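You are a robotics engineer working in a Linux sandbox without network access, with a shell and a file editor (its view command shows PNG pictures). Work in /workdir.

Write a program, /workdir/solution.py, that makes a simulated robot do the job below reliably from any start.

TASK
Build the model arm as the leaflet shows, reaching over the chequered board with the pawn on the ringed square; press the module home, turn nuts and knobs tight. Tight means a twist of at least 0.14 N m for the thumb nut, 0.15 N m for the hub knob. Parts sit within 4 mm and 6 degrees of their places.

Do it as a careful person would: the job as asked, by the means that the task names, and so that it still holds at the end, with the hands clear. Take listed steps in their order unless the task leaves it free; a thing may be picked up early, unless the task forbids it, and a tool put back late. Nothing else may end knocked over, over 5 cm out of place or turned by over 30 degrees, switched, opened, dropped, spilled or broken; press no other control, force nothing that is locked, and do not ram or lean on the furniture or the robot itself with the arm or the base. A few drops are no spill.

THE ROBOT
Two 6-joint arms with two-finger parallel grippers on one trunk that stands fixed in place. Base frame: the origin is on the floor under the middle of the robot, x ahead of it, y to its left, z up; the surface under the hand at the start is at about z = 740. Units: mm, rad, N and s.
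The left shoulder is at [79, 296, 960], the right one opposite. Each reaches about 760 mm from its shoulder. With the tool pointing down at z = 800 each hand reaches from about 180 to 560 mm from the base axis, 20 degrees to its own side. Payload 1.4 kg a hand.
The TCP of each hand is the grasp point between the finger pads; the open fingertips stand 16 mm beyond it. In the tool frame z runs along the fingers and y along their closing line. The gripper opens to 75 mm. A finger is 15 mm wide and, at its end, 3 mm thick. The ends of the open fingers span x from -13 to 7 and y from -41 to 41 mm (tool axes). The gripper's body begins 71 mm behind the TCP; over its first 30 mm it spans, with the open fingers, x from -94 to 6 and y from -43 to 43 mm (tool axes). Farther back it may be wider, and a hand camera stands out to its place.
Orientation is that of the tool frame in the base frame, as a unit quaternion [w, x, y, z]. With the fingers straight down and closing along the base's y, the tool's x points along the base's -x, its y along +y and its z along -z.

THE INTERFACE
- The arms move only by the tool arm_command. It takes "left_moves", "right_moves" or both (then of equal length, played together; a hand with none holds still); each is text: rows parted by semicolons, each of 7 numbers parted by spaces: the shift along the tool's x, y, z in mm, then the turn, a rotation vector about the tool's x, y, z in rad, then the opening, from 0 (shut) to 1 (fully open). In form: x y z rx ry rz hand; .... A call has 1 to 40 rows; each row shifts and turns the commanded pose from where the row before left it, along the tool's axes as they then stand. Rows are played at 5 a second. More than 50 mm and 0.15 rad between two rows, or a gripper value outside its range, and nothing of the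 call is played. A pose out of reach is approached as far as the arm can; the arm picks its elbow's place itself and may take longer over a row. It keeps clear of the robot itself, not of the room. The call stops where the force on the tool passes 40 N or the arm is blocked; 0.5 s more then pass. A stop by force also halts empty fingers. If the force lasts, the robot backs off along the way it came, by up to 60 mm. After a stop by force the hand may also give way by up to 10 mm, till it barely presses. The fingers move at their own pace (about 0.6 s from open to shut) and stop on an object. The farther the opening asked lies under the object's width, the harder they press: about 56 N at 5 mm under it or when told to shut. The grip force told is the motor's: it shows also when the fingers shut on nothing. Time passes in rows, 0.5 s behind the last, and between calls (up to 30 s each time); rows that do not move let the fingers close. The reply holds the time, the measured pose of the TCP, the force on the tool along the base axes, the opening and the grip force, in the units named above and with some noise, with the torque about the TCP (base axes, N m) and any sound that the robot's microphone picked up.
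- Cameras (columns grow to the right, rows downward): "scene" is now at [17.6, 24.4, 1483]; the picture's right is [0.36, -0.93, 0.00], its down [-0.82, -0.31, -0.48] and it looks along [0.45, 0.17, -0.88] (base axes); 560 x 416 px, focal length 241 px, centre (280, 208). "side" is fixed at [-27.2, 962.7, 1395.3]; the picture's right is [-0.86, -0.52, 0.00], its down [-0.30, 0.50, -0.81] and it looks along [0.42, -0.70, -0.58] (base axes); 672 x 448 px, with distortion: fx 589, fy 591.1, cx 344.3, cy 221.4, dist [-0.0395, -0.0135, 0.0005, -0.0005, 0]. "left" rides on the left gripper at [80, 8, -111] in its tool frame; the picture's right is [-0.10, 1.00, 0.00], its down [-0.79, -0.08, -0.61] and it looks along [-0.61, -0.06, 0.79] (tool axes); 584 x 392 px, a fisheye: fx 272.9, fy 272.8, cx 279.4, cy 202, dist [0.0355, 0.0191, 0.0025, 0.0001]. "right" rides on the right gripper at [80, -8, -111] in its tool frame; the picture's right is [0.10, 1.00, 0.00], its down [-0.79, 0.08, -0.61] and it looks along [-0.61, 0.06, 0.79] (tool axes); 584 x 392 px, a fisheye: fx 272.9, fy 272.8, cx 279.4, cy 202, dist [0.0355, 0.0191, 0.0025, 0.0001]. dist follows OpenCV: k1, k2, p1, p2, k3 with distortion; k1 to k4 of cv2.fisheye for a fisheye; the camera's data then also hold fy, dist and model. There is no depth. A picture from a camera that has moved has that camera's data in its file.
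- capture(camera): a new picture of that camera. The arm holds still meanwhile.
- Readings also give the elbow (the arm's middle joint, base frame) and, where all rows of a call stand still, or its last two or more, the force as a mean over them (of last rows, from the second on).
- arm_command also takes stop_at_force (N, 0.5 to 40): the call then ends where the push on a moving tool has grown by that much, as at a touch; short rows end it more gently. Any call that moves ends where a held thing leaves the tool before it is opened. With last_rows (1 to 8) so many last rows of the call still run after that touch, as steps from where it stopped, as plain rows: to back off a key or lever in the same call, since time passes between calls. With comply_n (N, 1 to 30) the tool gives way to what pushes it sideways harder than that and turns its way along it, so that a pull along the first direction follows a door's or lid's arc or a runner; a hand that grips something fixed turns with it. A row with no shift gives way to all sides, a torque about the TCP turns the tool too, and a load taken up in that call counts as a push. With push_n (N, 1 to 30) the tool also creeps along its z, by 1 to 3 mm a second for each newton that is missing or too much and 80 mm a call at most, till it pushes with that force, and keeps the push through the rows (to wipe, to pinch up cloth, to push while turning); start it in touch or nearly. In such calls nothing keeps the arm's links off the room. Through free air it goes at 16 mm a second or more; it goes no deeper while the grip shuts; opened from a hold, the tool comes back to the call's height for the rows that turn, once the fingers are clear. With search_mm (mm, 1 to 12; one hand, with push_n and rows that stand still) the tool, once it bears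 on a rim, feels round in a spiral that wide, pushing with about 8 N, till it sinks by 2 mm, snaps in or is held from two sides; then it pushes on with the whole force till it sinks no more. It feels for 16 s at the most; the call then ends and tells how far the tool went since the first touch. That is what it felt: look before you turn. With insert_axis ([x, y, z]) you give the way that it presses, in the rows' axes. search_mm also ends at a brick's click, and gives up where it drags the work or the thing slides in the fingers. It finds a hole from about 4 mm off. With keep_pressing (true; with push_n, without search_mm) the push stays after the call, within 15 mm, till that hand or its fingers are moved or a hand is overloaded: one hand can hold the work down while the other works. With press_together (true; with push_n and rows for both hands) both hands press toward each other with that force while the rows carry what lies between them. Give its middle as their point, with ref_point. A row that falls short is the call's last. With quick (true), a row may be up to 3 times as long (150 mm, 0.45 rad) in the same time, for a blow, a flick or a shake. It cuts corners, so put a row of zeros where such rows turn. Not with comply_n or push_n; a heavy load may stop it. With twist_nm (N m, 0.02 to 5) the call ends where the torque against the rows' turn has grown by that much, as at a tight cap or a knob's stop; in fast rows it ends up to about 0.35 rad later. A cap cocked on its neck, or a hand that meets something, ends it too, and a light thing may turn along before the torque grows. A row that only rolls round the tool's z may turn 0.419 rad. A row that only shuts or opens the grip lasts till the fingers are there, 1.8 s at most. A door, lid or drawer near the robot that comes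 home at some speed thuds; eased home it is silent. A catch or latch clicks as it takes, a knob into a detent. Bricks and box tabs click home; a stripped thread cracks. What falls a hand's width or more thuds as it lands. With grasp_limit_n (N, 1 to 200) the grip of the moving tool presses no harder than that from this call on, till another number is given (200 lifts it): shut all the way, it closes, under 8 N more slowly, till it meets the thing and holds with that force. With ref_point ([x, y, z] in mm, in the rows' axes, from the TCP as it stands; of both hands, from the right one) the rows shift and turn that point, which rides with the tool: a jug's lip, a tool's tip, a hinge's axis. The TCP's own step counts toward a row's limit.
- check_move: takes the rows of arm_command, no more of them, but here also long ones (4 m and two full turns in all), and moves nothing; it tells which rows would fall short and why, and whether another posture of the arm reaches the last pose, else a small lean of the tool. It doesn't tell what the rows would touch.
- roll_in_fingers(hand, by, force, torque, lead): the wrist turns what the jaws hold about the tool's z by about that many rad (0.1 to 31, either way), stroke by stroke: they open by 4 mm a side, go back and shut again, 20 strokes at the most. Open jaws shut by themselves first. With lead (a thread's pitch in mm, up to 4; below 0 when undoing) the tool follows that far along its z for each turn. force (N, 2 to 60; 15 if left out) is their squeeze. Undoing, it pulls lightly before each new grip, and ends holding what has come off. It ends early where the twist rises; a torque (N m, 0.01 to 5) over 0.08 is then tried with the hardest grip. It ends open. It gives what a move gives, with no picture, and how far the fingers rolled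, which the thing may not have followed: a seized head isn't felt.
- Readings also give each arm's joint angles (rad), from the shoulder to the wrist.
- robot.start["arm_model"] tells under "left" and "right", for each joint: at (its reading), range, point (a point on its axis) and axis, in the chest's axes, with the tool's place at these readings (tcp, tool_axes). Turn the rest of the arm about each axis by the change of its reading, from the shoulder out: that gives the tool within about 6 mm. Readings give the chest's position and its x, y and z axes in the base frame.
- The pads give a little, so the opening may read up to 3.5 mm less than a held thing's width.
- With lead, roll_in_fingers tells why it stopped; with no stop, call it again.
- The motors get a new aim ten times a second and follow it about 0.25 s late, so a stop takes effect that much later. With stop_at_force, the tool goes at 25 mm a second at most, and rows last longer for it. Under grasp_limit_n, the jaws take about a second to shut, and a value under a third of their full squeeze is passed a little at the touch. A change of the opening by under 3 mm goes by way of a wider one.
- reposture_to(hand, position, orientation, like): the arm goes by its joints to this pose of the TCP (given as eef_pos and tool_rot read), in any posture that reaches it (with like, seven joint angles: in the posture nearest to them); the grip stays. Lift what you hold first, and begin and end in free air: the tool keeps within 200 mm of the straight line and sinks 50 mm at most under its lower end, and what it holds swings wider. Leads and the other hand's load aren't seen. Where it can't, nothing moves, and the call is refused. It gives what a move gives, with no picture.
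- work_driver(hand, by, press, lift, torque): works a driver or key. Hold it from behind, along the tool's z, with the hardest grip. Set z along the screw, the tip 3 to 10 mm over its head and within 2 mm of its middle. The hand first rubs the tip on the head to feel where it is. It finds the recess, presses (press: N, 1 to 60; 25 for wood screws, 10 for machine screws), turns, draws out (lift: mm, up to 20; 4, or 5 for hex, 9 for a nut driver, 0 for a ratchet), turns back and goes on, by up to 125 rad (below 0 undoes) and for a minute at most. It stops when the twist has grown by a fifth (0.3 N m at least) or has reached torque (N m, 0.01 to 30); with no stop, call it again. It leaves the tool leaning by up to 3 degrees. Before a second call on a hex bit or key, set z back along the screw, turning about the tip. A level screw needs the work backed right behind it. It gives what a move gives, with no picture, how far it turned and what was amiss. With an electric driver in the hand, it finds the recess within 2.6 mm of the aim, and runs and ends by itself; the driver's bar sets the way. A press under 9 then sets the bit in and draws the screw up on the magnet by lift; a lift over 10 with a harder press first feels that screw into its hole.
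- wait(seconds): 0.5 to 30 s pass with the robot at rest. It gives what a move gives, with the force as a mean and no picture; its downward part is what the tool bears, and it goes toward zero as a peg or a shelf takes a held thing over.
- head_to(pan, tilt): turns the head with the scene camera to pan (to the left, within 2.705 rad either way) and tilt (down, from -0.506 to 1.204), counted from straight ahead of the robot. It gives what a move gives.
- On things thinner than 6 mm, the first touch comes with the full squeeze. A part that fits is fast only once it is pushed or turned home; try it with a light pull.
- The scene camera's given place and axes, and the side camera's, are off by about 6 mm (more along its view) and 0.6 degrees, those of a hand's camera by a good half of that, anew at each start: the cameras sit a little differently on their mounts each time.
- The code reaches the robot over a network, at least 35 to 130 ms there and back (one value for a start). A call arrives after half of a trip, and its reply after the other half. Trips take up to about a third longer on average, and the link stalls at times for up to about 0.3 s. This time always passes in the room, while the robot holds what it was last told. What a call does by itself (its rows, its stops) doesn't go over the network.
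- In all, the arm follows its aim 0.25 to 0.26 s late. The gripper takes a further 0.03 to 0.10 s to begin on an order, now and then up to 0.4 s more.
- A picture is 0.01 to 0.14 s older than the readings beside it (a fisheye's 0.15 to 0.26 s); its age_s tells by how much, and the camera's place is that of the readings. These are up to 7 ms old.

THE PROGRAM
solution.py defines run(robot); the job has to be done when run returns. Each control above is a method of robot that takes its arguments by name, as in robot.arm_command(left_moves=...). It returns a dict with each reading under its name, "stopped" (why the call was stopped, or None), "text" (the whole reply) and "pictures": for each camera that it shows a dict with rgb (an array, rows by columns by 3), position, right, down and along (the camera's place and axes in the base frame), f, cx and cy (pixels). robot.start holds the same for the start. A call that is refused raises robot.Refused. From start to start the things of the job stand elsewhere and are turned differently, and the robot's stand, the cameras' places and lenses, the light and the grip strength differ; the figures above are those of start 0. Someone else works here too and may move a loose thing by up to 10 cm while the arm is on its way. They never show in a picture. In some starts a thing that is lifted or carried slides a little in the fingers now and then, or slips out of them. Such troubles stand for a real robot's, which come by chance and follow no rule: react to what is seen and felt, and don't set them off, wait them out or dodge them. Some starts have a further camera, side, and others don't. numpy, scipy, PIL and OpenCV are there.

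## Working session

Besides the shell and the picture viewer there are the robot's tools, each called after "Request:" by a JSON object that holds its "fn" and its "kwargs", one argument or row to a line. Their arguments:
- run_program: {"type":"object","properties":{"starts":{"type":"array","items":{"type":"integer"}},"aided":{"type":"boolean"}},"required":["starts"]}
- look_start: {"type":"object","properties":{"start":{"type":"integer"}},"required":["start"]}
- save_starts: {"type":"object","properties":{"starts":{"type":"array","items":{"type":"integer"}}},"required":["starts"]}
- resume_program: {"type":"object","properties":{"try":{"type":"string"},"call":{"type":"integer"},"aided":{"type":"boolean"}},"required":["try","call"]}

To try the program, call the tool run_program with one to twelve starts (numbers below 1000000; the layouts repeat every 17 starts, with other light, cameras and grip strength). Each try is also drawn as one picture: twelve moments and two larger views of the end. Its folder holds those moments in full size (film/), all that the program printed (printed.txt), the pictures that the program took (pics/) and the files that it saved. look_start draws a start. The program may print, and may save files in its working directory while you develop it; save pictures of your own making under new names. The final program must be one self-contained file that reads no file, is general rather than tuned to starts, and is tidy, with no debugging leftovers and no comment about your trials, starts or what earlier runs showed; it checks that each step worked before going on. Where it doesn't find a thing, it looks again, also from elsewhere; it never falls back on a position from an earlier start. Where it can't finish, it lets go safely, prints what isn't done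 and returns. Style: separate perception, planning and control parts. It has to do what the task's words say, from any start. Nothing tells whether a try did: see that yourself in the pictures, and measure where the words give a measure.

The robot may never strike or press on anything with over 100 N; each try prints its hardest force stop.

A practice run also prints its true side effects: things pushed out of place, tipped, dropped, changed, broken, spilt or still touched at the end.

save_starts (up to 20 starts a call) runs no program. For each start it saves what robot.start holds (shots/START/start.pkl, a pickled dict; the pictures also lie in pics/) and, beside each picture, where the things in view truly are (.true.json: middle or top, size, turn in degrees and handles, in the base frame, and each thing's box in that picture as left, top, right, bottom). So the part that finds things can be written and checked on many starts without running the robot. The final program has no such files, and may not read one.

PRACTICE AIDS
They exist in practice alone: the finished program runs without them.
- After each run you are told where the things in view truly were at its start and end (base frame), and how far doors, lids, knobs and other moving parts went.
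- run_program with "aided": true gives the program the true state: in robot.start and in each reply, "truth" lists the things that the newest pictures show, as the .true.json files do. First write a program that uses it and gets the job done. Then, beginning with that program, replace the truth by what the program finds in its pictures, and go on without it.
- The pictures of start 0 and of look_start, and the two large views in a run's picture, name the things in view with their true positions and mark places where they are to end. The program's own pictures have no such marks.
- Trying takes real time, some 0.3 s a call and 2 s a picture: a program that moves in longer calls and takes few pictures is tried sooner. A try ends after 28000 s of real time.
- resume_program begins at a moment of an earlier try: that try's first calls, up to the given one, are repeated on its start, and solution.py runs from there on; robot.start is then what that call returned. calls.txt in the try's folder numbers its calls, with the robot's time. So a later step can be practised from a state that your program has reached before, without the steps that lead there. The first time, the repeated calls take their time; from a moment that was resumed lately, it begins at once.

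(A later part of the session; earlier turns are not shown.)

```bash
cd /workdir; cat src/a_geometry.py src/b_shapes.py src/c_hand.py src/c_kit.py
```

```text
"""Builds the model arm kit on its chequered baseboard with a two-armed robot.

Lengths are in mm and angles in rad. A pose is a 4 x 4 matrix. The frame of a
part has its origin under the part's middle or hub, with z up.

The file has five parts: geometry, the kit, perception, planning and control.
"""
import itertools
from dataclasses import dataclass
from functools import cache, cached_property

import cv2
import numpy as np
from scipy.spatial import ConvexHull

cv2.setNumThreads(1)

# =============================================================================
# Geometry
# =============================================================================

DEG = np.pi / 180
UP = np.array([0.0, 0.0, 1.0])


def norm(v):
    return np.linalg.norm(v, axis=-1)


def unit(v):
    v = np.asarray(v, float)
    return v / (norm(v)[..., None] + 1e-12)


def wrap(angle, period=2 * np.pi):
    return (angle + period / 2) % period - period / 2


def rotation(vector):
    return cv2.Rodrigues(np.asarray(vector, float))[0]


def rotation_vector(matrix):
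    skew = np.array([matrix[2, 1] - matrix[1, 2], matrix[0, 2] - matrix[2, 0],
                     matrix[1, 0] - matrix[0, 1]]) / 2
    cosine = (np.trace(matrix[:3, :3]) - 1) / 2
    if cosine < -0.99:
        return cv2.Rodrigues(np.ascontiguousarray(matrix[:3, :3]))[0].ravel()
    return unit(skew) * np.arctan2(norm(skew), cosine)


def orthonormal(matrix):
    u, _, vt = np.linalg.svd(matrix)
    return u @ vt


def make_pose(position=(0, 0, 0), axes=None):
    pose = np.eye(4)
    pose[:3, 3] = position
    if axes is not None:
        pose[:3, :3] = axes
    return pose


def level_pose(x=0.0, y=0.0, z=0.0, yaw=0.0):
    return make_pose((x, y, z), rotation((0, 0, yaw)))


def quaternion_pose(position, quaternion):
    w, *vector = quaternion
    return make_pose(position, rotation(unit(vector) * 2 * np.arctan2(norm(vector), w)))


def inverse(pose):
    return make_pose(-pose[:3, 3] @ pose[:3, :3], pose[:3, :3].T)


def transform(pose, points):
    return np.asarray(points, float) @ pose[:3, :3].T + pose[:3, 3]


def yaw_of(pose):
    return np.arctan2(pose[1, 0] - pose[0, 1], pose[0, 0] + pose[1, 1])


def tilt_of(pose):
    return np.arccos(np.clip(pose[2, 2], -1, 1))


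def shifted(pose, shift):
    return make_pose(pose[:3, 3] + shift, pose[:3, :3])


def raised(pose, height):
    return shifted(pose, UP * height)


def turned(pose, vector, pivot):
    """The pose after a turn by a rotation vector about a point."""
    turn = rotation(vector)
    return make_pose(pivot - turn @ pivot, turn) @ pose


def stepped(pose, step):
    """The pose after a shift and a turn about its own origin, both in outer axes."""
    return make_pose(pose[:3, 3] + step[:3], rotation(step[3:]) @ pose[:3, :3])


def step_between(start, end):
    return np.r_[end[:3, 3] - start[:3, 3], rotation_vector(end[:3, :3] @ start[:3, :3].T)]


def step_carrier(lever):
    """Matrix that refers a small step to a point which lies `lever` farther on."""
    x, y, z = lever
    carrier = np.eye(6)
    carrier[:3, 3:] = (0, z, -y), (-z, 0, x), (y, -x, 0)
    return carrier


def spread(shift, turn_deg, axes=None):
    """Covariance of a step, from standard deviations along and about some axes."""
    sigma = np.r_[np.ones(3) * shift, np.ones(3) * turn_deg * DEG]
    basis = np.kron(np.eye(2), np.eye(3) if axes is None else axes[:3, :3])
    return basis @ np.diag(sigma ** 2) @ basis.T
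# =============================================================================
# The kit: shapes of the parts
# =============================================================================

EDGE_SPACING = 1.6
PLANES_PER_SOLID = 14


class Shape:
    """Convex solids, with the edges by which a camera can tell where they are.

    An edge sample is a row of: point (3), tangent (3), direction to the
    brighter side or zeros (3), weight. A cone is a row of: the middles of its
    two ends (6), their radii (2), weight; its outline depends on the view.
    """

    def __init__(self, solids=(), edges=(), cones=()):
        self.solids = [np.asarray(corners, float) for corners in solids]
        self.edges = np.reshape(edges, (-1, 10))
        self.cones = np.reshape(cones, (-1, 9))

    def __add__(self, other):
        return joined([self, other])

    @cached_property
    def planes(self):
        """For each solid the rows (n, d) such that n.x + d <= 0 inside."""
        planes = np.tile([0.0, 0.0, 0.0, -1e3], (len(self.solids), PLANES_PER_SOLID, 1))
        for rows, corners in zip(planes, self.solids):
            faces = np.unique(ConvexHull(corners).equations.round(4), axis=0)
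            rows[:len(faces)] = faces
        return planes

    @cached_property
    def corners(self):
        return np.concatenate(self.solids)

    @cached_property
    def bounds(self):
        """For each solid its lowest and highest coordinates."""
        return np.reshape([(c.min(0), c.max(0)) for c in self.solids], (-1, 2, 3))

    @cached_property
    def height(self):
        return self.corners[:, 2].max()

    @cached_property
    def middle(self):
        return (self.corners.min(0) + self.corners.max(0)) / 2

    @cached_property
    def radius(self):
        return norm((self.corners - self.middle)[:, :2]).max()

    @cached_property
    def skeleton(self):
        """Points along the edges of the solids, each of which joins two rings of corners."""
        rings = [np.stack(np.split(corners, 2)) for corners in self.solids]
        start = np.concatenate([np.r_[ring[0], ring[1], ring[0]] for ring in rings])
        end = np.concatenate([np.r_[*np.roll(ring, 1, 1), ring[1]] for ring in rings])
        counts = np.ceil(norm(end - start) / 5).clip(1, 40).astype(int)
        edge = np.repeat(np.arange(len(counts)), counts)
        share = (np.cumsum(counts)[edge] - np.arange(len(edge))) / counts[edge]
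        return start[edge] + (end - start)[edge] * share[:, None]

    def at(self, pose):
        axes = pose[:3, :3].T
        edges, cones = self.edges, self.cones
        moved = Shape([transform(pose, corners) for corners in self.solids],
                      np.c_[transform(pose, edges[:, :3]), edges[:, 3:6] @ axes,
                            edges[:, 6:9] @ axes, edges[:, 9]],
                      np.c_[transform(pose, cones[:, :3]), transform(pose, cones[:, 3:6]),
                            cones[:, 6:]])
        moved.planes = self.planes @ inverse(pose)
        return moved

    def edges_from(self, eye):
        """All edge samples, with the outlines that the cones show to this eye."""
        foot, top = self.cones[:, :3], self.cones[:, 3:6]
        foot_radius, top_radius, weight = self.cones[:, 6:].T
        length, axis = norm(top - foot), unit(top - foot)
        along = ((eye - foot) * axis).sum(1)
        across = eye - foot - along[:, None] * axis
        cosine = (foot_radius + (top_radius - foot_radius) * along / length) / (norm(across) + 1e-9)
        counts = np.where(np.abs(cosine) < 0.9, np.maximum(length / EDGE_SPACING - 0.37, 1), 0).astype(int)
        cone = np.repeat(np.arange(len(counts)), counts)
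        share = ((np.cumsum(counts)[cone] - np.arange(len(cone))) / (counts[cone] + 1))[:, None]
        rows = [self.edges]
        for side in (-1, 1):
            sine = side * np.sqrt(np.maximum(1 - cosine ** 2, 0))
            out = cosine[:, None] * unit(across) + sine[:, None] * np.cross(axis, unit(across))
            start = (foot + out * foot_radius[:, None])[cone]
            span = (top + out * top_radius[:, None])[cone] - start
            rows.append(np.c_[start + share * span, unit(span), 0 * span, weight[cone]])
        return np.concatenate(rows)

    def hides(self, points, eye, margin):
        """Which points the solids, grown by a margin, hide from the eye."""
        to_solid = self.bounds.mean(1) - eye
        reach = norm(self.bounds[:, 1] - self.bounds[:, 0]) / 2 + 2 * abs(margin)
        passing = (to_solid ** 2).sum(1) - (unit(points - eye) @ to_solid.T) ** 2
        point, solid = np.nonzero(passing < reach ** 2)
        planes = self.planes[solid]
        at_point = np.einsum("nkj,nj->nk", planes[..., :3], points[point]) + planes[..., 3] - margin
        at_eye = (self.planes @ np.r_[eye, 1])[solid] - margin
        crossing = at_point / (at_point - at_eye + 1e-12)
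        enters = np.where(at_point > 0, np.where(at_eye > 0, 2, crossing), 0).max(1)
        leaves = np.where(at_eye > 0, crossing, 1).min(1).clip(max=1)
        return np.isin(np.arange(len(points)), point[enters < leaves])

    def clearance(self, points, enough):
        """A lower bound of the least distance of the points from the solids, up to `enough`."""
        least = enough
        close = ((self.bounds[:, 0] < points.max(0) + enough)
                 & (self.bounds[:, 1] > points.min(0) - enough)).all(1)
        for planes, (low, high) in zip(self.planes[close], self.bounds[close]):
            near = points[((points > low - enough) & (points < high + enough)).all(1)]
            if len(near):
                least = min(least, (near @ planes[:, :3].T + planes[:, 3]).max(1).min())
        return least

    def gap(self, other, pose, enough):
        """The distance, up to `enough`, from another shape that has this pose."""
        points = transform(pose, other.skeleton)
        least = self.clearance(points, enough)
        near = ((self.skeleton > points.min(0) - enough) & (self.skeleton < points.max(0) + enough)).all(1)
        if least > 0 and near.any():
            return other.clearance(transform(inverse(pose), self.skeleton[near]), least)
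        return least


def joined(shapes):
    shapes = list(shapes) or [Shape()]
    whole = Shape([corners for shape in shapes for corners in shape.solids],
                  np.concatenate([shape.edges for shape in shapes]),
                  np.concatenate([shape.cones for shape in shapes]))
    whole.planes = np.concatenate([shape.planes for shape in shapes])
    return whole


def line(start, end, weight=1.0, brighter=(0, 0, 0), spacing=EDGE_SPACING):
    start, end = np.asarray(start, float), np.asarray(end, float)
    length = norm(end - start)
    count = int(np.clip(length / spacing - 0.37, 1, 24 + length / 12.1))
    points = start + np.outer(np.arange(1, count + 1) / (count + 1), end - start)
    return Shape(edges=np.c_[points, np.tile(np.r_[unit(end - start), brighter, weight],
                                             (count, 1))])


def circle(x, y, z, diameter, weight=1.0, outside=0):
    """A level circle; `outside` is 1 where it is brighter outside, -1 where darker."""
    count = max(10, int(np.pi * diameter / EDGE_SPACING))
    angle = np.arange(count) * 2 * np.pi / count
    out = np.c_[np.cos(angle), np.sin(angle), np.zeros(count)]
    return Shape(edges=np.c_[(x, y, z) + out * diameter / 2, np.cross(UP, out), out * outside,
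                             np.full(count, weight)])


def rectangle_corners(x, y, z, length, width):
    return np.array([(x + a * length / 2, y + b * width / 2, z)
                     for a, b in ((1, 1), (-1, 1), (-1, -1), (1, -1))])


def rectangle(x, y, z, length, width, weight=1.0, outside=0, rounding=0.0):
    corners = rectangle_corners(x, y, z, length, width)
    sides = zip(corners, np.roll(corners, -1, 0))
    return joined(line(a + unit(b - a) * rounding, b - unit(b - a) * rounding, weight,
                       np.cross(unit(b - a), UP) * outside) for a, b in sides)


def block(x, y, length, width, low, high):
    """A box without edges."""
    return Shape([np.r_[rectangle_corners(x, y, low, length, width),
                        rectangle_corners(x, y, high, length, width)]])


def box(x, y, length, width, low, high, weight=1.0, rounding=0.0):
    shape = (block(x, y, length, width, low, high)
             + rectangle(x, y, high, length, width, weight, rounding=rounding)
             + rectangle(x, y, low, length, width, weight / 2, rounding=rounding))
    if not rounding:
        shape += joined(line(corner, corner + UP * (high - low), weight)
                        for corner in rectangle_corners(x, y, low, length, width))
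    return shape


def pocket(x, y, length, width, wall, low, high):
    """Four walls round an opening of this length and width."""
    outer = box(x, y, length + 2 * wall, width + 2 * wall, low, high)
    shape = Shape(edges=outer.edges) + rectangle(x, y, high, length, width)
    for side in (-1, 1):
        shape += block(x + side * (length + wall) / 2, y, wall, width + 2 * wall, low, high)
        shape += block(x, y + side * (width + wall) / 2, length + 2 * wall, wall, low, high)
    return shape


def cone(x, y, low, high, low_diameter, high_diameter, weight=1.0):
    angle = np.arange(12) * np.pi / 6
    out = np.c_[np.cos(angle), np.sin(angle), np.zeros(12)]
    return Shape([np.r_[(x, y, low) + out * low_diameter / 2,
                        (x, y, high) + out * high_diameter / 2]],
                 cones=[x, y, low, x, y, high, low_diameter / 2, high_diameter / 2, weight])


def cylinder(x, y, diameter, low, high, weight=1.0):
    return (cone(x, y, low, high, diameter, diameter, weight)
            + circle(x, y, high, diameter, weight) + circle(x, y, low, diameter, weight / 2))


def pin(x, y, diameter, low, high, weight=1.0, top=None):
    """A rod that stands on something; `top` is the diameter of its end, if it tapers."""
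    return (cone(x, y, low, high - 0.3, diameter, top or diameter, weight)
            + circle(x, y, high - 0.2, (top or diameter) - 0.3, weight / 2))


def hole(x, y, z, diameter):
    return circle(x, y, z, diameter, 1.5)


def four(x, y):
    return itertools.product((-x, x), (-y, y))


def chequer(x, y, z, square):
    """The lines between the squares of a chessboard with its middle at x, y."""
    shapes = []
    for row, column in itertools.product(range(8), range(1, 8)):
        sign = 1 if (row + column) % 2 else -1
        a, b = (column - 4) * square, (row - 4) * square
        shapes.append(line((x + a, y + b, z), (x + a, y + b + square, z), 2, (sign, 0, 0), 5))
        shapes.append(line((x + b, y + a, z), (x + b + square, y + a, z), 2, (0, sign, 0), 5))
    return joined(shapes)
# The robot's hand, in its tool frame. A finger's cross-sections are given as z,
# x of the back edge, and y of the inner and outer face beyond half the opening.
FINGER_FRONT = 6.6
FINGER_SECTIONS = ((15.8, -7, 0.3, 3.2), (-8, -29, 0.8, 6.9), (-36, -55, 2, 18.5),
                   (-58, -92, 2.5, 22), (-72, -92, 2.5, 22))
FINGERTIP = 16.0
FULL_OPENING = 75.0


def hand_shape(opening):
    solids = [[(x, side * (opening / 2 + y), z) for z, back, *faces in pair
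               for x in (FINGER_FRONT, back) for y in faces]
              for side in (-1, 1) for pair in itertools.pairwise(FINGER_SECTIONS)]
    return Shape(solids) + block(-43, 0, 102, 90, -101, -58)


@cache
def hand_hull(opening):
    """The hand with its camera and wrist, and some room round all but the fingers."""
    camera = Shape([[(x, y, z) for y in (-26, 26)
                     for x, z in ((90, -98), (110, -124), (84, -144), (64, -118))]])
    return joined([hand_shape(opening), block(-43, 0, 112, 100, -105, -55), camera,
                   block(30, 0, 100, 36, -140, -114), block(-48, 0, 84, 80, -215, -105)])


def finger_outline(opening):
    """The edges of the fingers that their own camera sees against the table."""
    segments = (((-4.1, -0.8, 13), (-42.5, 2.2, -22), 1), ((6.6, 3.14, 13), (6.6, 6.17, -4), 2),
                ((6.6, 7.65, -12), (6.6, 19.3, -40), 1), ((6.6, 0.94, 15.3), (6.6, 2.14, 15.3), 6))
    apart = np.array([0, opening / 2, 0])
    return joined(line((start + apart) * (1, side, 1), (end + apart) * (1, side, 1), weight)
                  for side in (-1, 1) for start, end, weight in segments)
@dataclass(frozen=True)
class Grip:
    """Two faces to hold a part by: their middle, the line between them and the tips' height.

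    For more reach the jaws may come down askew and bring the part round as they
    shut: by `swing` about the vertical and by `roll` about the faces' length.
    """
    x: float
    y: float
    across: str
    width: float
    tip: float
    cost: float = 0.0
    swing: float = 0.0
    roll: float = 0.0


@dataclass(eq=False)
class Kind:
    """A kind of part; `turns` is how often it looks the same in a full turn."""
    shape: Shape
    turns: int
    colours: tuple
    grips: tuple = ()


def bar_grips(across, width, places):
    """Grips across a bar at places along it, of which the first is the best."""
    return tuple(Grip(place * (across == "y"), place * (across == "x"), across, width, 1.2,
                      abs(place - places[0]) / 50 + np.sqrt(abs(swing) / 30) + 0.8 * abs(roll),
                      swing * DEG, roll * 3.3 / (width + 3))
                 for place in places for swing in range(-48, 49, 12) for roll in (0, -1, 1))


def hub_holes(z):
    return hole(0, 0, z, 5.5) + joined(hole(x, y, z, 4.6) for x, y in four(8.45, 8.45))


# A colour is a range of hue (degrees), of saturation and of brightness, with the table as grey 1.
GREY = ((-180, 360), (0, 0.2), (0.55, 9))
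BLACK = ((-180, 360), (0, 0.25), (0, 0.6))
WOOD = ((15, 48), (0.3, 0.75), (0.4, 9))
YELLOW = ((36, 62), (0.4, 1), (0.4, 9))
ORANGE = ((5, 28), (0.5, 1), (0.4, 9))
RED = ((-20, 12), (0.3, 1), (0.3, 9))
PURPLE = ((255, 310), (0.25, 1), (0.2, 9))
BLUE = ((200, 240), (0.3, 1), (0.2, 9))
GREEN = ((120, 170), (0.3, 1), (0.2, 9))

ROUND = 24
BOARD_TOP = 20.0
SHOULDER_X, SHOULDER_Y, POST_Y = -90.0, 47.0, 33.0
BASEBOARD = Kind(
    box(0, 0, 309.5, 189.4, 2.5, 19.3, 0.5) + chequer(67, -11, 20.1, 18)
    + rectangle(67, -11, 20.1, 157.7, 157.7, outside=1)
    + pocket(SHOULDER_X - 10, SHOULDER_Y, 43.2, 23.2, 2.65, 20, 39.8)
    + pocket(-42, -45.1, 33.7, 59.7, 2.45, 20, 26.5)
    + joined(cylinder(SHOULDER_X, SHOULDER_Y + y, 11.8, 20, 54.9)
             + pin(SHOULDER_X, SHOULDER_Y + y, 5, 54.9, 74) for y in (-POST_Y, POST_Y))
    + joined(cylinder(x - 110.1, y - 53, 7.5, 20, 24.5) + pin(x - 110.1, y - 53, 4.6, 24.5, 31, top=3.2)
             for x, y in four(26, 16)),
    1, (WOOD, RED))
PAWN = Kind(
    cone(0, 0, 0, 3, 13.6, 13.6) + circle(0, 0, 0.5, 13.6) + cone(0, 0, 4, 14, 10.4, 5.4)
    + cone(0, 0, 14.3, 16, 8.8, 8.8, 0.5) + cone(0, 0, 19, 22.5, 8.6, 8.6)
    + cone(0, 0, 22.5, 25, 8, 4, 0.3) + circle(0, 0, 21.8, 8.4),
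    ROUND, (BLACK,), (Grip(0, 0, "y", 9, 10),))
BATTERY = Kind(
    box(0, 0, 32, 58, 0, 18.3) + joined(line((-15, y, 18.3), (15, y, 18.3)) for y in (-11.8, 11.8)),
    2, (YELLOW, BLACK), (Grip(0, 0, "x", 32, 9.5), Grip(0, 0, "y", 58, 9.5, 0.2)))
DRIVER_BOARD = Kind(
    box(0, 0, 62, 42, 0, 1.6, rounding=2) + joined(hole(x, y, 1.6, 4.8) for x, y in four(26, 16))
    + box(8, 0, 15.7, 7.8, 1.6, 7.8) + box(-24.5, 0, 8.9, 17.9, 1.6, 14.8)
    + cylinder(-12, 12, 7.2, 1.6, 13),
    1, (BLUE, GREEN), (Grip(8, 0, "y", 8, 2.5), Grip(-24.5, 0, "y", 18, 5, 0.2),
                       Grip(8, 0, "x", 16, 2.5, 0.3), Grip(-24.5, 0, "x", 9, 5, 0.3)))
MODULE = Kind(
    box(0, 0, 22.4, 14.5, 0, 18) + rectangle(0, 0, 18, 14.3, 10.3, outside=-1),
    2, (RED,), (Grip(0, 0, "y", 15, 7), Grip(0, 0, "x", 22, 7, 0.1)))
SERVO_SHAPE = (
    box(0, 0, 39.9, 20, 0, 35) + box(0, 0, 54, 18.2, 24.5, 26.8) + cylinder(10, 0, 15.6, 35, 43)
    + box(10, 0, 7.8, 7.8, 43, 50.7) + pin(10, 0, 5, 50.7, 72, 2)
    + joined(circle(x, y, 26.8, 3.1) for x, y in four(23.7, 4.8)))
SERVO_GRIPS = (Grip(0, 0, "y", 20, 23.5), Grip(0, 0, "x", 54, 19, 0.4), Grip(10, 0, "any", 5, 54, 0.9))
SHOULDER_SERVO = Kind(SERVO_SHAPE, 1, (BLACK,), SERVO_GRIPS)
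ELBOW_SERVO = Kind(SERVO_SHAPE, 1, (BLUE,), SERVO_GRIPS)
CLAMP_BAR = Kind(
    box(0, 0, 24.7, 87.8, 0, 6.8, rounding=5) + hole(0, 0, 6.8, 17.2)
    + hole(0, -POST_Y, 6.8, 5.75) + hole(0, POST_Y, 6.8, 5.75),
    2, (GREY,), bar_grips("x", 25, (0, -22, 22)))
THUMB_NUT = Kind(cylinder(0, 0, 20.4, 3, 14.2) + hole(0, 0, 14.2, 4.9) + block(0, 0, 9, 9, 0, 3),
                 ROUND, (YELLOW,), (Grip(0, 0, "y", 21, 5),))
HORN = Kind(
    cylinder(0, 0, 33.6, 0, 8.8) + rectangle(0, 0, 8.8, 7.8, 7.8, 3)
    + joined(pin(x, y, 4.1, 8.8, 15.3) for x, y in four(8.48, 8.48)),
    4, (GREY,), (Grip(0, 0, "any", 34, 1.2),))
UPPER_ARM = Kind(
    box(34, 0, 220, 31, 0, 7, rounding=4) + pocket(120, 0, 43.1, 23.1, 2.7, 7, 27) + hub_holes(7)
    + cylinder(-58, 0, 29.4, 7, 11.2) + pin(-58, 0, 7.8, 11.2, 47),
    1, (ORANGE,), bar_grips("y", 31, (20, 0, 45, -25, 70)) + (Grip(-58, 0, "any", 8, 15, 1.2),))
HUB_KNOB = Kind(cylinder(0, 0, 25, 0.6, 14.2) + hole(0, 0, 14.2, 5) + block(0, 0, 9, 9, 0, 0.6),
                ROUND, (BLACK,), (Grip(0, 0, "y", 25, 4),))
COUNTERWEIGHT = Kind(cylinder(0, 0, 30.1, 0, 14.6) + hole(0, 0, 14.6, 8.1),
                     ROUND, (YELLOW,), (Grip(0, 0, "y", 30, 4),))
FOREARM = Kind(
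    box(19.4, 0, 162, 28.9, 0, 7.1, rounding=4) + pocket(85, 0, 23.4, 17.5, 2.6, 7.1, 17.6)
    + pocket(-45, 0, 25.8, 14.9, 2, 7.1, 16.4) + hub_holes(7.1),
    1, (GREEN,), bar_grips("y", 29, (15, 0, 50)))
MODEL_GRIPPER = Kind(
    box(0, 0, 27.6, 21.7, 75, 88.1) + box(0, 0, 20, 14.8, 45, 75) + block(0, 0, 20, 14, 0, 45)
    + cylinder(0, 0, 10.9, 88.1, 91.2) + pin(0, 0, 4, 91.2, 102, top=3.4),
    2, (BLACK,), (Grip(0, 0, "y", 22, 78.5), Grip(0, 0, "x", 28, 78.5)))
STAND_SHAPE = box(0, 0, 60, 60, 0, 6.3) + pocket(0, 0, 24.6, 18.6, 7.2, 6.3, 61)
STAND_FLOOR, STAND_DEPTH = 8.0, 53.0
LOADED_STAND = Kind(STAND_SHAPE + MODEL_GRIPPER.shape.at(level_pose(z=STAND_FLOOR)), 2, (WOOD,))
FINGER_SERVO = Kind(
    box(0, 0, 23, 11.9, 0, 22.7) + cylinder(0, 0, 10.9, 22.7, 25.8) + pin(0, 0, 4, 25.8, 37, top=3.4),
    2, (PURPLE,), (Grip(0, 0, "y", 12, 12.5), Grip(0, 0, "x", 23, 12.5, 0.1),
                  Grip(0, 0, "any", 4, 28, 0.9)))
PUSH_ROD = Kind(
    box(0, 0, 142, 12, 0, 6.6, rounding=3) + hole(-65, 0, 6.6, 4.8) + hole(65, 0, 6.6, 4.8),
    2, (GREY,), bar_grips("y", 12, (0, -25, 25, -55, 55)))


@dataclass(eq=False)
class Step:
    """A part and its seat on an earlier one, which it first meets `entry` above the seat.

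    A nut or knob slides down till `thread` above its seat, and is turned from there.
    """
    name: str
    kind: Kind
    base: str
    seat: np.ndarray
    entry: float
    landmarks: tuple = ()
    press: float = 0.0
    thread: float = 0.0
    pins: tuple = ()


BOARD = "baseboard"
THREAD_PITCH = 0.8
SHOULDER_PARTS = ("clamp bar", "shoulder servo")
ELBOW_PARTS = ("upper arm", "elbow servo")
STEPS = (
    Step("pawn", PAWN, BOARD, level_pose(40, -38, BOARD_TOP), 0),
    Step("battery", BATTERY, BOARD, level_pose(-42, -45, BOARD_TOP), 6.5),
    Step("driver board", DRIVER_BOARD, BOARD, level_pose(-110, -53, 25), 6),
    Step("module", MODULE, "driver board", level_pose(8, 0, 1.8), 6, ("driver board",), press=14),
    Step("shoulder servo", SHOULDER_SERVO, BOARD, level_pose(SHOULDER_X - 10, SHOULDER_Y, BOARD_TOP), 20),
    Step("clamp bar", CLAMP_BAR, BOARD, level_pose(SHOULDER_X, SHOULDER_Y, 55.2), 18.8),
    Step("first thumb nut", THUMB_NUT, BOARD, level_pose(SHOULDER_X, SHOULDER_Y + POST_Y, 62), 12,
         thread=5.3),
    Step("second thumb nut", THUMB_NUT, BOARD, level_pose(SHOULDER_X, SHOULDER_Y - POST_Y, 62), 12,
         thread=5.3),
    Step("shoulder horn", HORN, "shoulder servo", level_pose(10, 0, 43.2), 28.8, SHOULDER_PARTS),
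    Step("upper arm", UPPER_ARM, "shoulder horn", level_pose(0, 0, 9), 19.8,
         (*SHOULDER_PARTS, "shoulder horn")),
    Step("shoulder knob", HUB_KNOB, "shoulder servo", level_pose(10, 0, 59.2), 12.8,
         ("upper arm", "shoulder servo"), thread=5.3),
    Step("first counterweight", COUNTERWEIGHT, "upper arm", level_pose(-58, 0, 11.2), 35.8, ("upper arm",)),
    Step("second counterweight", COUNTERWEIGHT, "upper arm", level_pose(-58, 0, 26), 21, ("upper arm",)),
    Step("elbow servo", ELBOW_SERVO, "upper arm", level_pose(120, 0, 7), 20, ("upper arm",)),
    Step("elbow horn", HORN, "elbow servo", level_pose(10, 0, 43.2), 28.8, ELBOW_PARTS),
    Step("forearm", FOREARM, "elbow horn", level_pose(0, 0, 9, -90 * DEG), 19.8, (*ELBOW_PARTS, "elbow horn")),
    Step("elbow knob", HUB_KNOB, "elbow servo", level_pose(10, 0, 59.2), 12.8, ("forearm", *ELBOW_PARTS),
         thread=5.3),
    Step("model gripper", MODEL_GRIPPER, "forearm", level_pose(85, 0, -57.4), 75, ("forearm",)),
    Step("finger servo", FINGER_SERVO, "forearm", level_pose(-45, 0, 7.1), 9.3, ("forearm",)),
    Step("push rod", PUSH_ROD, "forearm", level_pose(20, 0, 33.4), 11,
         ("forearm", "finger servo", "model gripper"), pins=("finger servo", "model gripper")),
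)
BASES = {step.name: step.base for step in STEPS}

LEAFLET_SHAPE = (box(149, 0, 298, 422, -3, 0, 0) + rectangle(149, 0, 0, 298, 422)).at(
    make_pose(axes=rotation((0, -64 * DEG, 0))))
```

```bash
cd /workdir; cat src/d_vision.py src/d_x_finding.py
```

```text
# =============================================================================
# Perception: fitting shapes to pictures
# =============================================================================

EDGE_SIGMA = 0.6
EDGE_DIRECTIONS = 12
LENS_CIRCLE = 312


class View:
    """A picture, the pose of its camera and the things known to be in the way."""

    def __init__(self, picture, pose=None):
        self.image = picture["rgb"].astype(np.float32)
        self.focal = np.array([picture["f"], picture.get("fy", picture["f"])])
        self.centre = np.array([picture["cx"], picture["cy"]])
        self.fisheye = picture.get("model") == "fisheye"
        self.distortion = np.asarray(picture.get("dist", np.zeros(4)), float)
        axes = orthonormal(np.transpose([picture[key] for key in ("right", "down", "along")]))
        self.pose = make_pose(picture["position"], axes) if pose is None else pose
        self.hand = Shape()

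    @property
    def eye(self):
        return self.pose[:3, 3]

    def project(self, points):
        local = (points - self.eye) @ self.pose[:3, :3]
        if self.fisheye:
            across = norm(local[..., :2]) + 1e-9
            angle = np.arctan2(across, local[..., 2])
            scale = angle * np.polyval(np.r_[self.distortion[::-1], 1], angle ** 2) / across
        else:
            scale = 1 / np.maximum(local[..., 2], 1e-3)
        return self.centre + self.focal * local[..., :2] * scale[..., None]

    def pixel_rates(self, points):
        """Pixels per mm of each point's motion along the three axes, as N x 3 x 2."""
        return (self.project(points[:, None] + 0.01 * np.eye(3))
                - self.project(points)[:, None]) / 0.01

    def contains(self, pixels, border=4):
        size = np.array(self.image.shape[1::-1])
        inside = ((pixels > border) & (pixels < size - 1 - border)).all(-1)
        return inside & (norm(pixels - self.centre) < LENS_CIRCLE - border) if self.fisheye else inside

    def colours(self, pixels, interpolation=cv2.INTER_LINEAR):
        return cv2.remap(self.image, pixels.astype(np.float32), None, interpolation,
                         borderMode=cv2.BORDER_REPLICATE)

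    def free_pixels(self, shape):
        """A mask of the picture that is 0 where the hand or a placed shape shows."""
        mask = np.ones(self.image.shape[:2], np.uint8)
        for corners in self.hand.solids + shape.solids:
            points = np.linspace(corners[:, None], corners[None], 5).reshape(-1, 3)
            points = points[(points - self.eye) @ self.pose[:3, 2] > 0]
            if len(points):
                cv2.fillConvexPoly(mask, cv2.convexHull(self.project(points).astype(np.int32)), 0)
        return cv2.erode(mask, np.ones((5, 5)))

    @cached_property
    def grain(self):
        """The typical size of the colour slope where there is no edge."""
        smooth = cv2.GaussianBlur(self.image, (0, 0), 0.8)
        return 0.25 + 1.5 * np.percentile(norm(smooth[20:300, 62:-58] - smooth[20:300, 60:-60]) / 2, 35)

    @cached_property
    def detail(self):
        """How clearly (0 to 255) each pixel lies at something sharper than a shadow."""
        fine = norm(cv2.GaussianBlur(self.image, (0, 0), 1) - cv2.GaussianBlur(self.image, (0, 0), 2))
        noise = 0.15 + np.percentile(fine[20:300, 60:-60], 35)
        return (255 * (cv2.dilate(fine, np.ones((2, 2))) / (2.5 * noise) - 1).clip(0, 1)).astype(np.uint8)

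    @cached_property
    def edge_maps(self):
        """For each direction of an edge's normal, how clearly (0 to 255) each pixel shows one."""
        smooth = cv2.GaussianBlur(self.image, (0, 0), 0.8)
        dx, dy = (cv2.Sobel(smooth, cv2.CV_32F, a, 1 - a, scale=1 / 8) for a in (1, 0))
        xx, xy, yy = (cv2.transform(a * b, np.ones((1, 3))) for a, b in ((dx, dx), (dx, dy), (dy, dy)))
        around = cv2.dilate(xx + yy, np.ones((3, 3)))
        floor = np.float32((2.5 * self.grain) ** 2) + 0.3 * (xx + yy) + 0.7 * around
        maps = []
        for angle in np.arange(EDGE_DIRECTIONS, dtype=np.float32) * (2 * np.pi / EDGE_DIRECTIONS):
            aligned = (xx - yy) * np.cos(angle) + 2 * xy * np.sin(angle)
            maps.append(cv2.convertScaleAbs(np.maximum(2 * aligned - xx - yy, 0) / floor, alpha=255))
        return np.array(maps)

    def visible_edges(self, shape, others):
        """The edge samples of a placed shape that show, with their pixels and normals."""
        edges = shape.edges_from(self.eye)
        edges = edges[self.contains(self.project(edges[:, :3]))]
        for blocker, margin in ((self.hand, 1.2), (shape, -0.05), (others, -0.3)):
            edges = edges[~blocker.hides(edges[:, :3], self.eye, margin)]
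        pixels = self.project(edges[:, :3])
        along = unit(self.project(edges[:, :3] + 0.1 * edges[:, 3:6]) - pixels)
        return edges, pixels, along[:, ::-1] * (1, -1)

    def nearest_edges(self, edges, pixels, normals, reach):
        """How far along its normal each sample finds an edge, and how clear (0 to 1) that is."""
        offsets = np.arange(-reach - 1.5, reach + 1.6, 0.5)
        path = pixels[:, None] + normals[:, None] * offsets[:, None]
        along = (normals[:, ::-1] * (1, -1))[:, None]
        profile = sum(self.colours(path + along * aside, cv2.INTER_CUBIC)
                      for aside in (-1.2, 0, 1.2)) / 3
        slope = (profile[:, 4:] + profile[:, 3:-1] - profile[:, 1:-3] - profile[:, :-4]) / 3
        strength = norm(slope)
        brighter = ((self.project(edges[:, :3] + 0.1 * edges[:, 6:9]) - pixels) * normals).sum(1)
        before, here, after = strength[:, :-2], strength[:, 1:-1], strength[:, 2:]
        offsets = offsets[3:-3]
        peak = (here >= before) & (here > after) & (here > 2 * self.grain)
        peak &= slope[:, 1:-1].sum(2) * brighter[:, None] >= 0
        best = (peak * np.sqrt(here) * np.exp(-(offsets / reach) ** 2)).argmax(1)
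        before, here, after, peak = (a[np.arange(len(best)), best]
                                     for a in (before, here, after, peak))
        fraction = np.clip((after - before) / (2 * here - before - after + 1e-6), -1, 1)
        return offsets[best] + fraction / 4, peak * here ** 2 / (here ** 2 + (4 * self.grain) ** 2)


@dataclass
class Fit:
    pose: np.ndarray
    covariance: np.ndarray
    support: float
    samples: int
    surprise: float
    good: bool = False


def match_edges(view, shape, pose, others, reach):
    """Pairs of model points and picture edges: points, normals, places, clarity, weights."""
    edges, pixels, normals = view.visible_edges(shape.at(pose), others)
    offsets = clarity = np.zeros(0)
    if len(edges):
        offsets, clarity = view.nearest_edges(edges, pixels, normals, reach)
    return (transform(inverse(pose), edges[:, :3]), normals, (pixels * normals).sum(1) + offsets,
            clarity, edges[:, 9])


def refine(view, shape, prior, covariance, others=Shape(), start=None, reaches=(3, 2, 1.5)):
    """The pose near the prior at which the shape's edges lie on those of the picture."""
    pose = prior if start is None else start
    stiffness = np.linalg.inv(covariance)
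    for reach in reaches:
        local, normals, places, clarity, weights = match_edges(view, shape, pose, others, reach)
        rows = np.einsum("nij,nj->ni", step_rates(view, transform(pose, local), pose[:3, 3]), normals)
        for scale in (0.6 * reach, 0.4 * reach, 0.3 * reach):
            error = places - (view.project(transform(pose, local)) * normals).sum(1)
            trust = weights * clarity / (1 + (error / scale) ** 2) ** 1.5 / EDGE_SIGMA ** 2
            normal = stiffness + rows.T @ (rows * trust[:, None])
            pull = stiffness @ step_between(pose, prior) + rows.T @ (trust * error)
            pose = stepped(pose, np.linalg.solve(normal, pull))
    support = (weights * np.sqrt(clarity) * np.exp(-(error / 0.9) ** 2)).sum() / (weights.sum() + 3)
    step = step_between(prior, pose)
    return Fit(pose, np.linalg.inv(normal), support, len(local), step @ stiffness @ step)


def step_rates(view, points, pivot):
    """Pixels per unit of a step about a pivot, for each point, as N x 6 x 2."""
    rates = view.pixel_rates(points)
    return np.concatenate([rates, np.cross((points - pivot)[..., None], rates, axis=1)], 1)


def search(view, shape, pose, covariance, others, count=2, points=110):
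    """Rough poses within the doubt at which the shape lies on edges, with their scores."""
    edges, pixels, normals = view.visible_edges(shape.at(pose), others)
    if len(edges) < 10:
        return []
    weight = np.cumsum(edges[:, 9])
    keep = np.searchsorted(weight, (np.arange(points) + 0.5) / points * weight[-1])
    root = np.linalg.cholesky(covariance)
    motion = np.einsum("ik,nij->kjn", root, step_rates(view, edges[keep, :3], pose[:3, 3]))
    axes, sizes, modes = np.linalg.svd(motion.reshape(6, -1) / np.sqrt(points), full_matrices=False)
    modes = (modes * np.sqrt(points)).astype(np.float32)
    maps = view.edge_maps
    turn = np.arctan2(normals[keep, 1], normals[keep, 0]) / np.pi
    layer = np.rint(turn * len(maps)).astype(np.int32) % len(maps) * maps[0].size
    origin = pixels[keep].T.ravel().astype(np.float32) + 0.5

    def scores_of(trials):
        column, row = np.split((origin + trials.astype(np.float32) @ modes).astype(np.int32), 2, 1)
        return maps.take(layer + row * maps.shape[2] + column, mode="clip").mean(1) / 255

    random = np.random.default_rng(0)
    matter = sizes > 0.6
    number = int(np.clip(12 * np.prod(np.maximum(1.6 * sizes, 1)), 150, 24000))
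    trials = random.normal(size=(number, 6)) * 1.25 * sizes * matter
    for scatter in (1.3, 0.7, 0):
        scores = np.concatenate([scores_of(part) for part in np.array_split(trials, 8)])
        order = np.argsort(0.003 * ((trials / sizes) ** 2).sum(1) - scores)[:200]
        leaders = []
        while len(order) and len(leaders) < 12:
            leaders.append(order[0])
            order = order[norm(trials[order] - trials[order[0]]) > 3]
        offspring = random.normal(size=(len(leaders), min(number // 8, 90), 6)) * scatter * matter
        offspring[:, 0] = 0
        best, trials = trials[leaders], (trials[leaders][:, None] + offspring).reshape(-1, 6)
    return [(score, stepped(pose, root @ axes @ (trial / sizes)))
            for score, trial in zip(scores[leaders], best[:count])]


def locate(view, shape, pose, covariance, others=Shape(), count=2):
    """The best fit of a shape that lies within the doubt about its pose."""
    starts = [pose] + [start for _, start in search(view, shape, pose, covariance, others, count)]
    marks, fits = shape.edges[::5, :3], []
    for start in starts:
        pixels = view.project(transform(start, marks))
        if all(norm(view.project(transform(fit.pose, marks)) - pixels).mean() > 1.2 for fit in fits):
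            fits.append(refine(view, shape, pose, covariance, others, start))
    return max(fits, key=lambda fit: fit.support - 0.002 * fit.surprise)
# =============================================================================
# Perception: finding the parts on the table
# =============================================================================

TABLE_Z = 740.0
CELL = 2.5
MAP_CORNER, MAP_SIZE = np.array([130.0, -800.0]), (320, 640)


def round_kernel(radius):
    size = 2 * int(radius / CELL) + 1
    return cv2.getStructuringElement(cv2.MORPH_ELLIPSE, (size, size))


def footprint(shape, corner=MAP_CORNER, size=MAP_SIZE):
    """A mask of the cells under a placed shape; rows run along x and columns along y."""
    mask = np.zeros(size, np.uint8)
    for corners in shape.solids:
        cells = np.rint((corners[:, :2] - corner)[:, ::-1] / CELL * 16).astype(np.int32)
        cv2.fillConvexPoly(mask, cv2.convexHull(cells), 1, shift=4)
    return mask


def sight(view, points):
    """How good (0 to about 1) a view's line of sight to points on the table is."""
    offset = view.eye - points
    return (offset[..., 2] / norm(offset)) ** 2 * (300 / np.maximum(norm(offset), 200)) ** 2


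class TableMap:
    """The table from above, merged from the three best views of each cell."""

    def __init__(self, views, known=Shape()):
        self.views, self.known = views, known
        cells = np.moveaxis(np.indices(MAP_SIZE), 0, -1)
        self.points = np.dstack([MAP_CORNER + CELL * cells, np.full(MAP_SIZE, TABLE_Z + 7)])
        layers = np.zeros((3, *MAP_SIZE, 5), np.float32)
        for view in views:
            layer = self._layer(view, known)
            for kept in layers:
                better = layer[..., 4] > kept[..., 4]
                kept[better], layer[better] = layer[better], kept[better]
        merged = np.median(np.where(layers[..., 4:] > 0.3 * layers[0, ..., 4:], layers, layers[0]), 0)
        self.hsv = cv2.cvtColor(merged[..., :3].copy(), cv2.COLOR_RGB2HSV)
        self.detail = merged[..., 3] * (layers[0, ..., 4] > 0.12)
        self.seen = layers[0, ..., 4] > 0

    def _layer(self, view, known):
        """Colour relative to the table's, amount of detail, and sight."""
        pixels = view.project(self.points).astype(np.float32)
        free = cv2.remap(view.free_pixels(known), pixels, None, cv2.INTER_NEAREST)
        quality = sight(view, self.points) * view.contains(pixels) * free
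        colour = view.colours(pixels)
        near = colour[quality >= 0.12 * quality.max()][::7]
        greyish = near[(near.min(1) > 0.6 * near.max(1)) & (near.max(1) > 60)]
        grey = np.median(greyish if len(greyish) else near, 0) + 1
        detail = cv2.remap(view.detail, pixels, None, cv2.INTER_LINEAR) * (quality > 0)
        detail = cv2.erode(cv2.dilate(detail, round_kernel(7.5)), round_kernel(10))
        return np.dstack([colour / grey, detail / 255, quality]).astype(np.float32)

    @cached_property
    def table(self):
        """A mask of the table's top."""
        grey = ((self.hsv[..., 1] < 0.2) & (self.hsv[..., 2] > 0.5) & self.seen).astype(np.uint8)
        grey = cv2.morphologyEx(grey | footprint(self.known), cv2.MORPH_OPEN, round_kernel(10))
        grey = cv2.morphologyEx(grey, cv2.MORPH_CLOSE, round_kernel(20))
        outlines, _ = cv2.findContours(grey, cv2.RETR_EXTERNAL, cv2.CHAIN_APPROX_SIMPLE)
        cv2.drawContours(grey, outlines, -1, 1, cv2.FILLED)
        wide = cv2.morphologyEx(grey, cv2.MORPH_OPEN, np.ones((91, 91)),
                                borderType=cv2.BORDER_CONSTANT, borderValue=0)
        outlines, _ = cv2.findContours(wide, cv2.RETR_EXTERNAL, cv2.CHAIN_APPROX_SIMPLE)
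        if not outlines:
            return grey
        return cv2.fillConvexPoly(0 * grey, cv2.convexHull(max(outlines, key=cv2.contourArea)), 1)

    def likeness(self, colours):
        hue, saturation, brightness = np.moveaxis(self.hsv, -1, 0)
        best = np.zeros(MAP_SIZE, np.float32)
        for hues, saturations, brightnesses in colours:
            beyond = [(np.abs(wrap(hue - np.mean(hues), 360)) - np.ptp(hues) / 2) / 12,
                      np.abs(saturation - saturation.clip(*saturations)) / 0.2,
                      np.abs(brightness - brightness.clip(*brightnesses)) / 0.3]
            best = np.maximum(best, 1 - np.max(beyond, 0), dtype=np.float32)
        return best

    def likely_places(self, kind, evidence, count):
        """Scores and poses at which the kind's footprint best covers a map of evidence."""
        shape = kind.shape
        half = int(shape.radius / CELL) + 7
        best, best_yaw = np.full(MAP_SIZE, -1.0), np.zeros(MAP_SIZE)
        centred = level_pose(*-shape.middle[:2])
        for yaw in np.linspace(0, np.pi, 1 if kind.turns > 2 else min(half, 30), endpoint=False):
            inside = footprint(shape.at(level_pose(yaw=yaw) @ centred), -CELL * half, (2 * half + 1,) * 2)
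            ring = cv2.dilate(inside, round_kernel(15)) - cv2.dilate(inside, round_kernel(CELL))
            score = cv2.filter2D(evidence, -1, inside / inside.sum() - 0.8 * ring / ring.sum())
            best_yaw[score > best] = yaw
            best = np.maximum(best, score)
        peaks = np.argwhere((best >= cv2.dilate(best, round_kernel(15))) & (best > 0.12))
        peaks = sorted(map(tuple, peaks), key=lambda cell: -best[cell])[:count]
        return [(best[cell], level_pose(*self.points[cell][:2], TABLE_Z, best_yaw[cell]) @ centred)
                for cell in peaks]

    def clutter(self, known):
        """Blocks over whatever stands on the table and is none of the known things."""
        unknown = ((self.detail > 0.6) & (cv2.erode(self.table, round_kernel(20)) > 0)
                   & (cv2.dilate(footprint(known), round_kernel(15)) == 0)
                   & ((self.hsv[..., 1] > 0.25) | (self.hsv[..., 2] > 0.9))).astype(np.uint8)
        unknown = cv2.morphologyEx(unknown, cv2.MORPH_CLOSE, round_kernel(10))
        unknown = cv2.morphologyEx(unknown, cv2.MORPH_OPEN, round_kernel(15))
        blocks = []
        for outline in cv2.findContours(unknown, cv2.RETR_EXTERNAL, cv2.CHAIN_APPROX_SIMPLE)[0]:
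            centre, radius = cv2.minEnclosingCircle(outline)
            width = 2 * CELL * radius
            blocks.append(cone(*MAP_CORNER + CELL * np.flip(centre), TABLE_Z, TABLE_Z + 60, width, width))
        return joined(blocks)


def best_views(views, point, others, count):
    usable = [view for view in views if view.contains(view.project(point), 12)
              and not view.hand.hides(point[None], view.eye, 3)[0]
              and not others.hides(point[None], view.eye, 0)[0]]
    return sorted(usable, key=lambda view: -sight(view, point))[:count]


def examine(views, kind, pose, others, shift, yaw_step):
    """The kind's best fit near a place, tried at turns of a step apart: mean support and pose."""
    shape = kind.shape
    middle = transform(pose, shape.middle)
    views = best_views(views, middle, others, 3)
    if not views:
        return 0.0, pose
    starts = []
    for yaw in np.arange(0, 359.0 / kind.turns, yaw_step) * DEG:
        start = turned(pose, UP * yaw, middle)
        lever = step_carrier(start[:3, 3] - middle)
        doubt = lever @ spread([shift, shift, 1], [0.1, 0.1, 3 if yaw_step > 90 else yaw_step / 3]) @ lever.T
        starts += search(views[0], shape, start, doubt, others, 1)
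    best = 0.0, pose
    for _, start in sorted(starts, key=lambda entry: -entry[0])[:3]:
        doubt = spread([1.5, 1.5, 1], [0.2, 0.2, min(3, 90 / shape.radius)])
        first = refine(views[0], shape, start, doubt, others)
        if first.support > max(best[0] - 0.1, 0.3):
            fits = [first] + [locate(view, shape, first.pose, doubt, others, 1) for view in views[1:]]
            support = np.average([fit.support for fit in fits], weights=[fit.samples + 1 for fit in fits])
            if support > best[0]:
                best = support, first.pose
    return best


def find_parts(table_map, table, wanted, thorough):
    """Kind and pose of as many of the wanted parts as stand upright on the table."""
    views, others = table_map.views, table_map.known
    free = (cv2.dilate(footprint(others), round_kernel(CELL)) == 0) * cv2.erode(table, round_kernel(15))
    candidates = []
    for kind in dict.fromkeys(wanted):
        likeness = table_map.likeness(kind.colours)
        evidence = np.maximum(likeness, 0.6 * thorough) * table_map.detail * free
        shift = (5 if thorough else 3) + kind.shape.height / 15
        yaw_step = 30 if thorough or kind.shape.radius < 44 else 180
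        for _, place in table_map.likely_places(kind, evidence, wanted.count(kind) + 3 + 4 * thorough):
            support, pose = examine(views, kind, place, others, shift, yaw_step)
            if support > 0.52:
                cells = footprint(kind.shape.at(pose))
                score = support + 0.3 * cv2.mean(likeness, cells)[0] + 0.05 * np.log(kind.shape.radius)
                candidates.append((score, kind, pose, cells))
    wanted, found, taken = list(wanted), [], np.zeros(MAP_SIZE, np.uint8)
    for _, kind, pose, cells in sorted(candidates, key=lambda entry: -entry[0]):
        if kind in wanted and (cells & taken).sum() < 0.2 * cells.sum():
            wanted.remove(kind)
            found.append((kind, level_pose(*pose[:2, 3], TABLE_Z, yaw_of(pose))))
            taken |= cells
    return found


def find_baseboard(view):
    table_map = TableMap([view])
    wood = cv2.morphologyEx(table_map.likeness(BASEBOARD.colours), cv2.MORPH_CLOSE, round_kernel(15))
    places = table_map.likely_places(BASEBOARD, wood * table_map.table, 5)
    support, pose = max((examine([view], BASEBOARD, place, Shape(), 10, 180) for _, place in places),
                        key=lambda entry: entry[0], default=(0, None))
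    return level_pose(*pose[:2, 3], TABLE_Z, yaw_of(pose)) if support > 0.5 else None


def find_leaflet(view, board):
    """The pose of the leaflet, which leans on its easel behind the baseboard."""
    guesses = [level_pose(board[0, 3] + behind, board[1, 3], TABLE_Z, yaw * DEG)
               for behind in (150, 220, 290) for yaw in (-12, 0, 12)]
    doubt = spread([30, 40, 1], [0.3, 1.5, 5])
    fit = max((locate(view, LEAFLET_SHAPE, guess, doubt) for guess in guesses),
              key=lambda fit: fit.support)
    return fit.pose if fit.support > 0.5 else None
```

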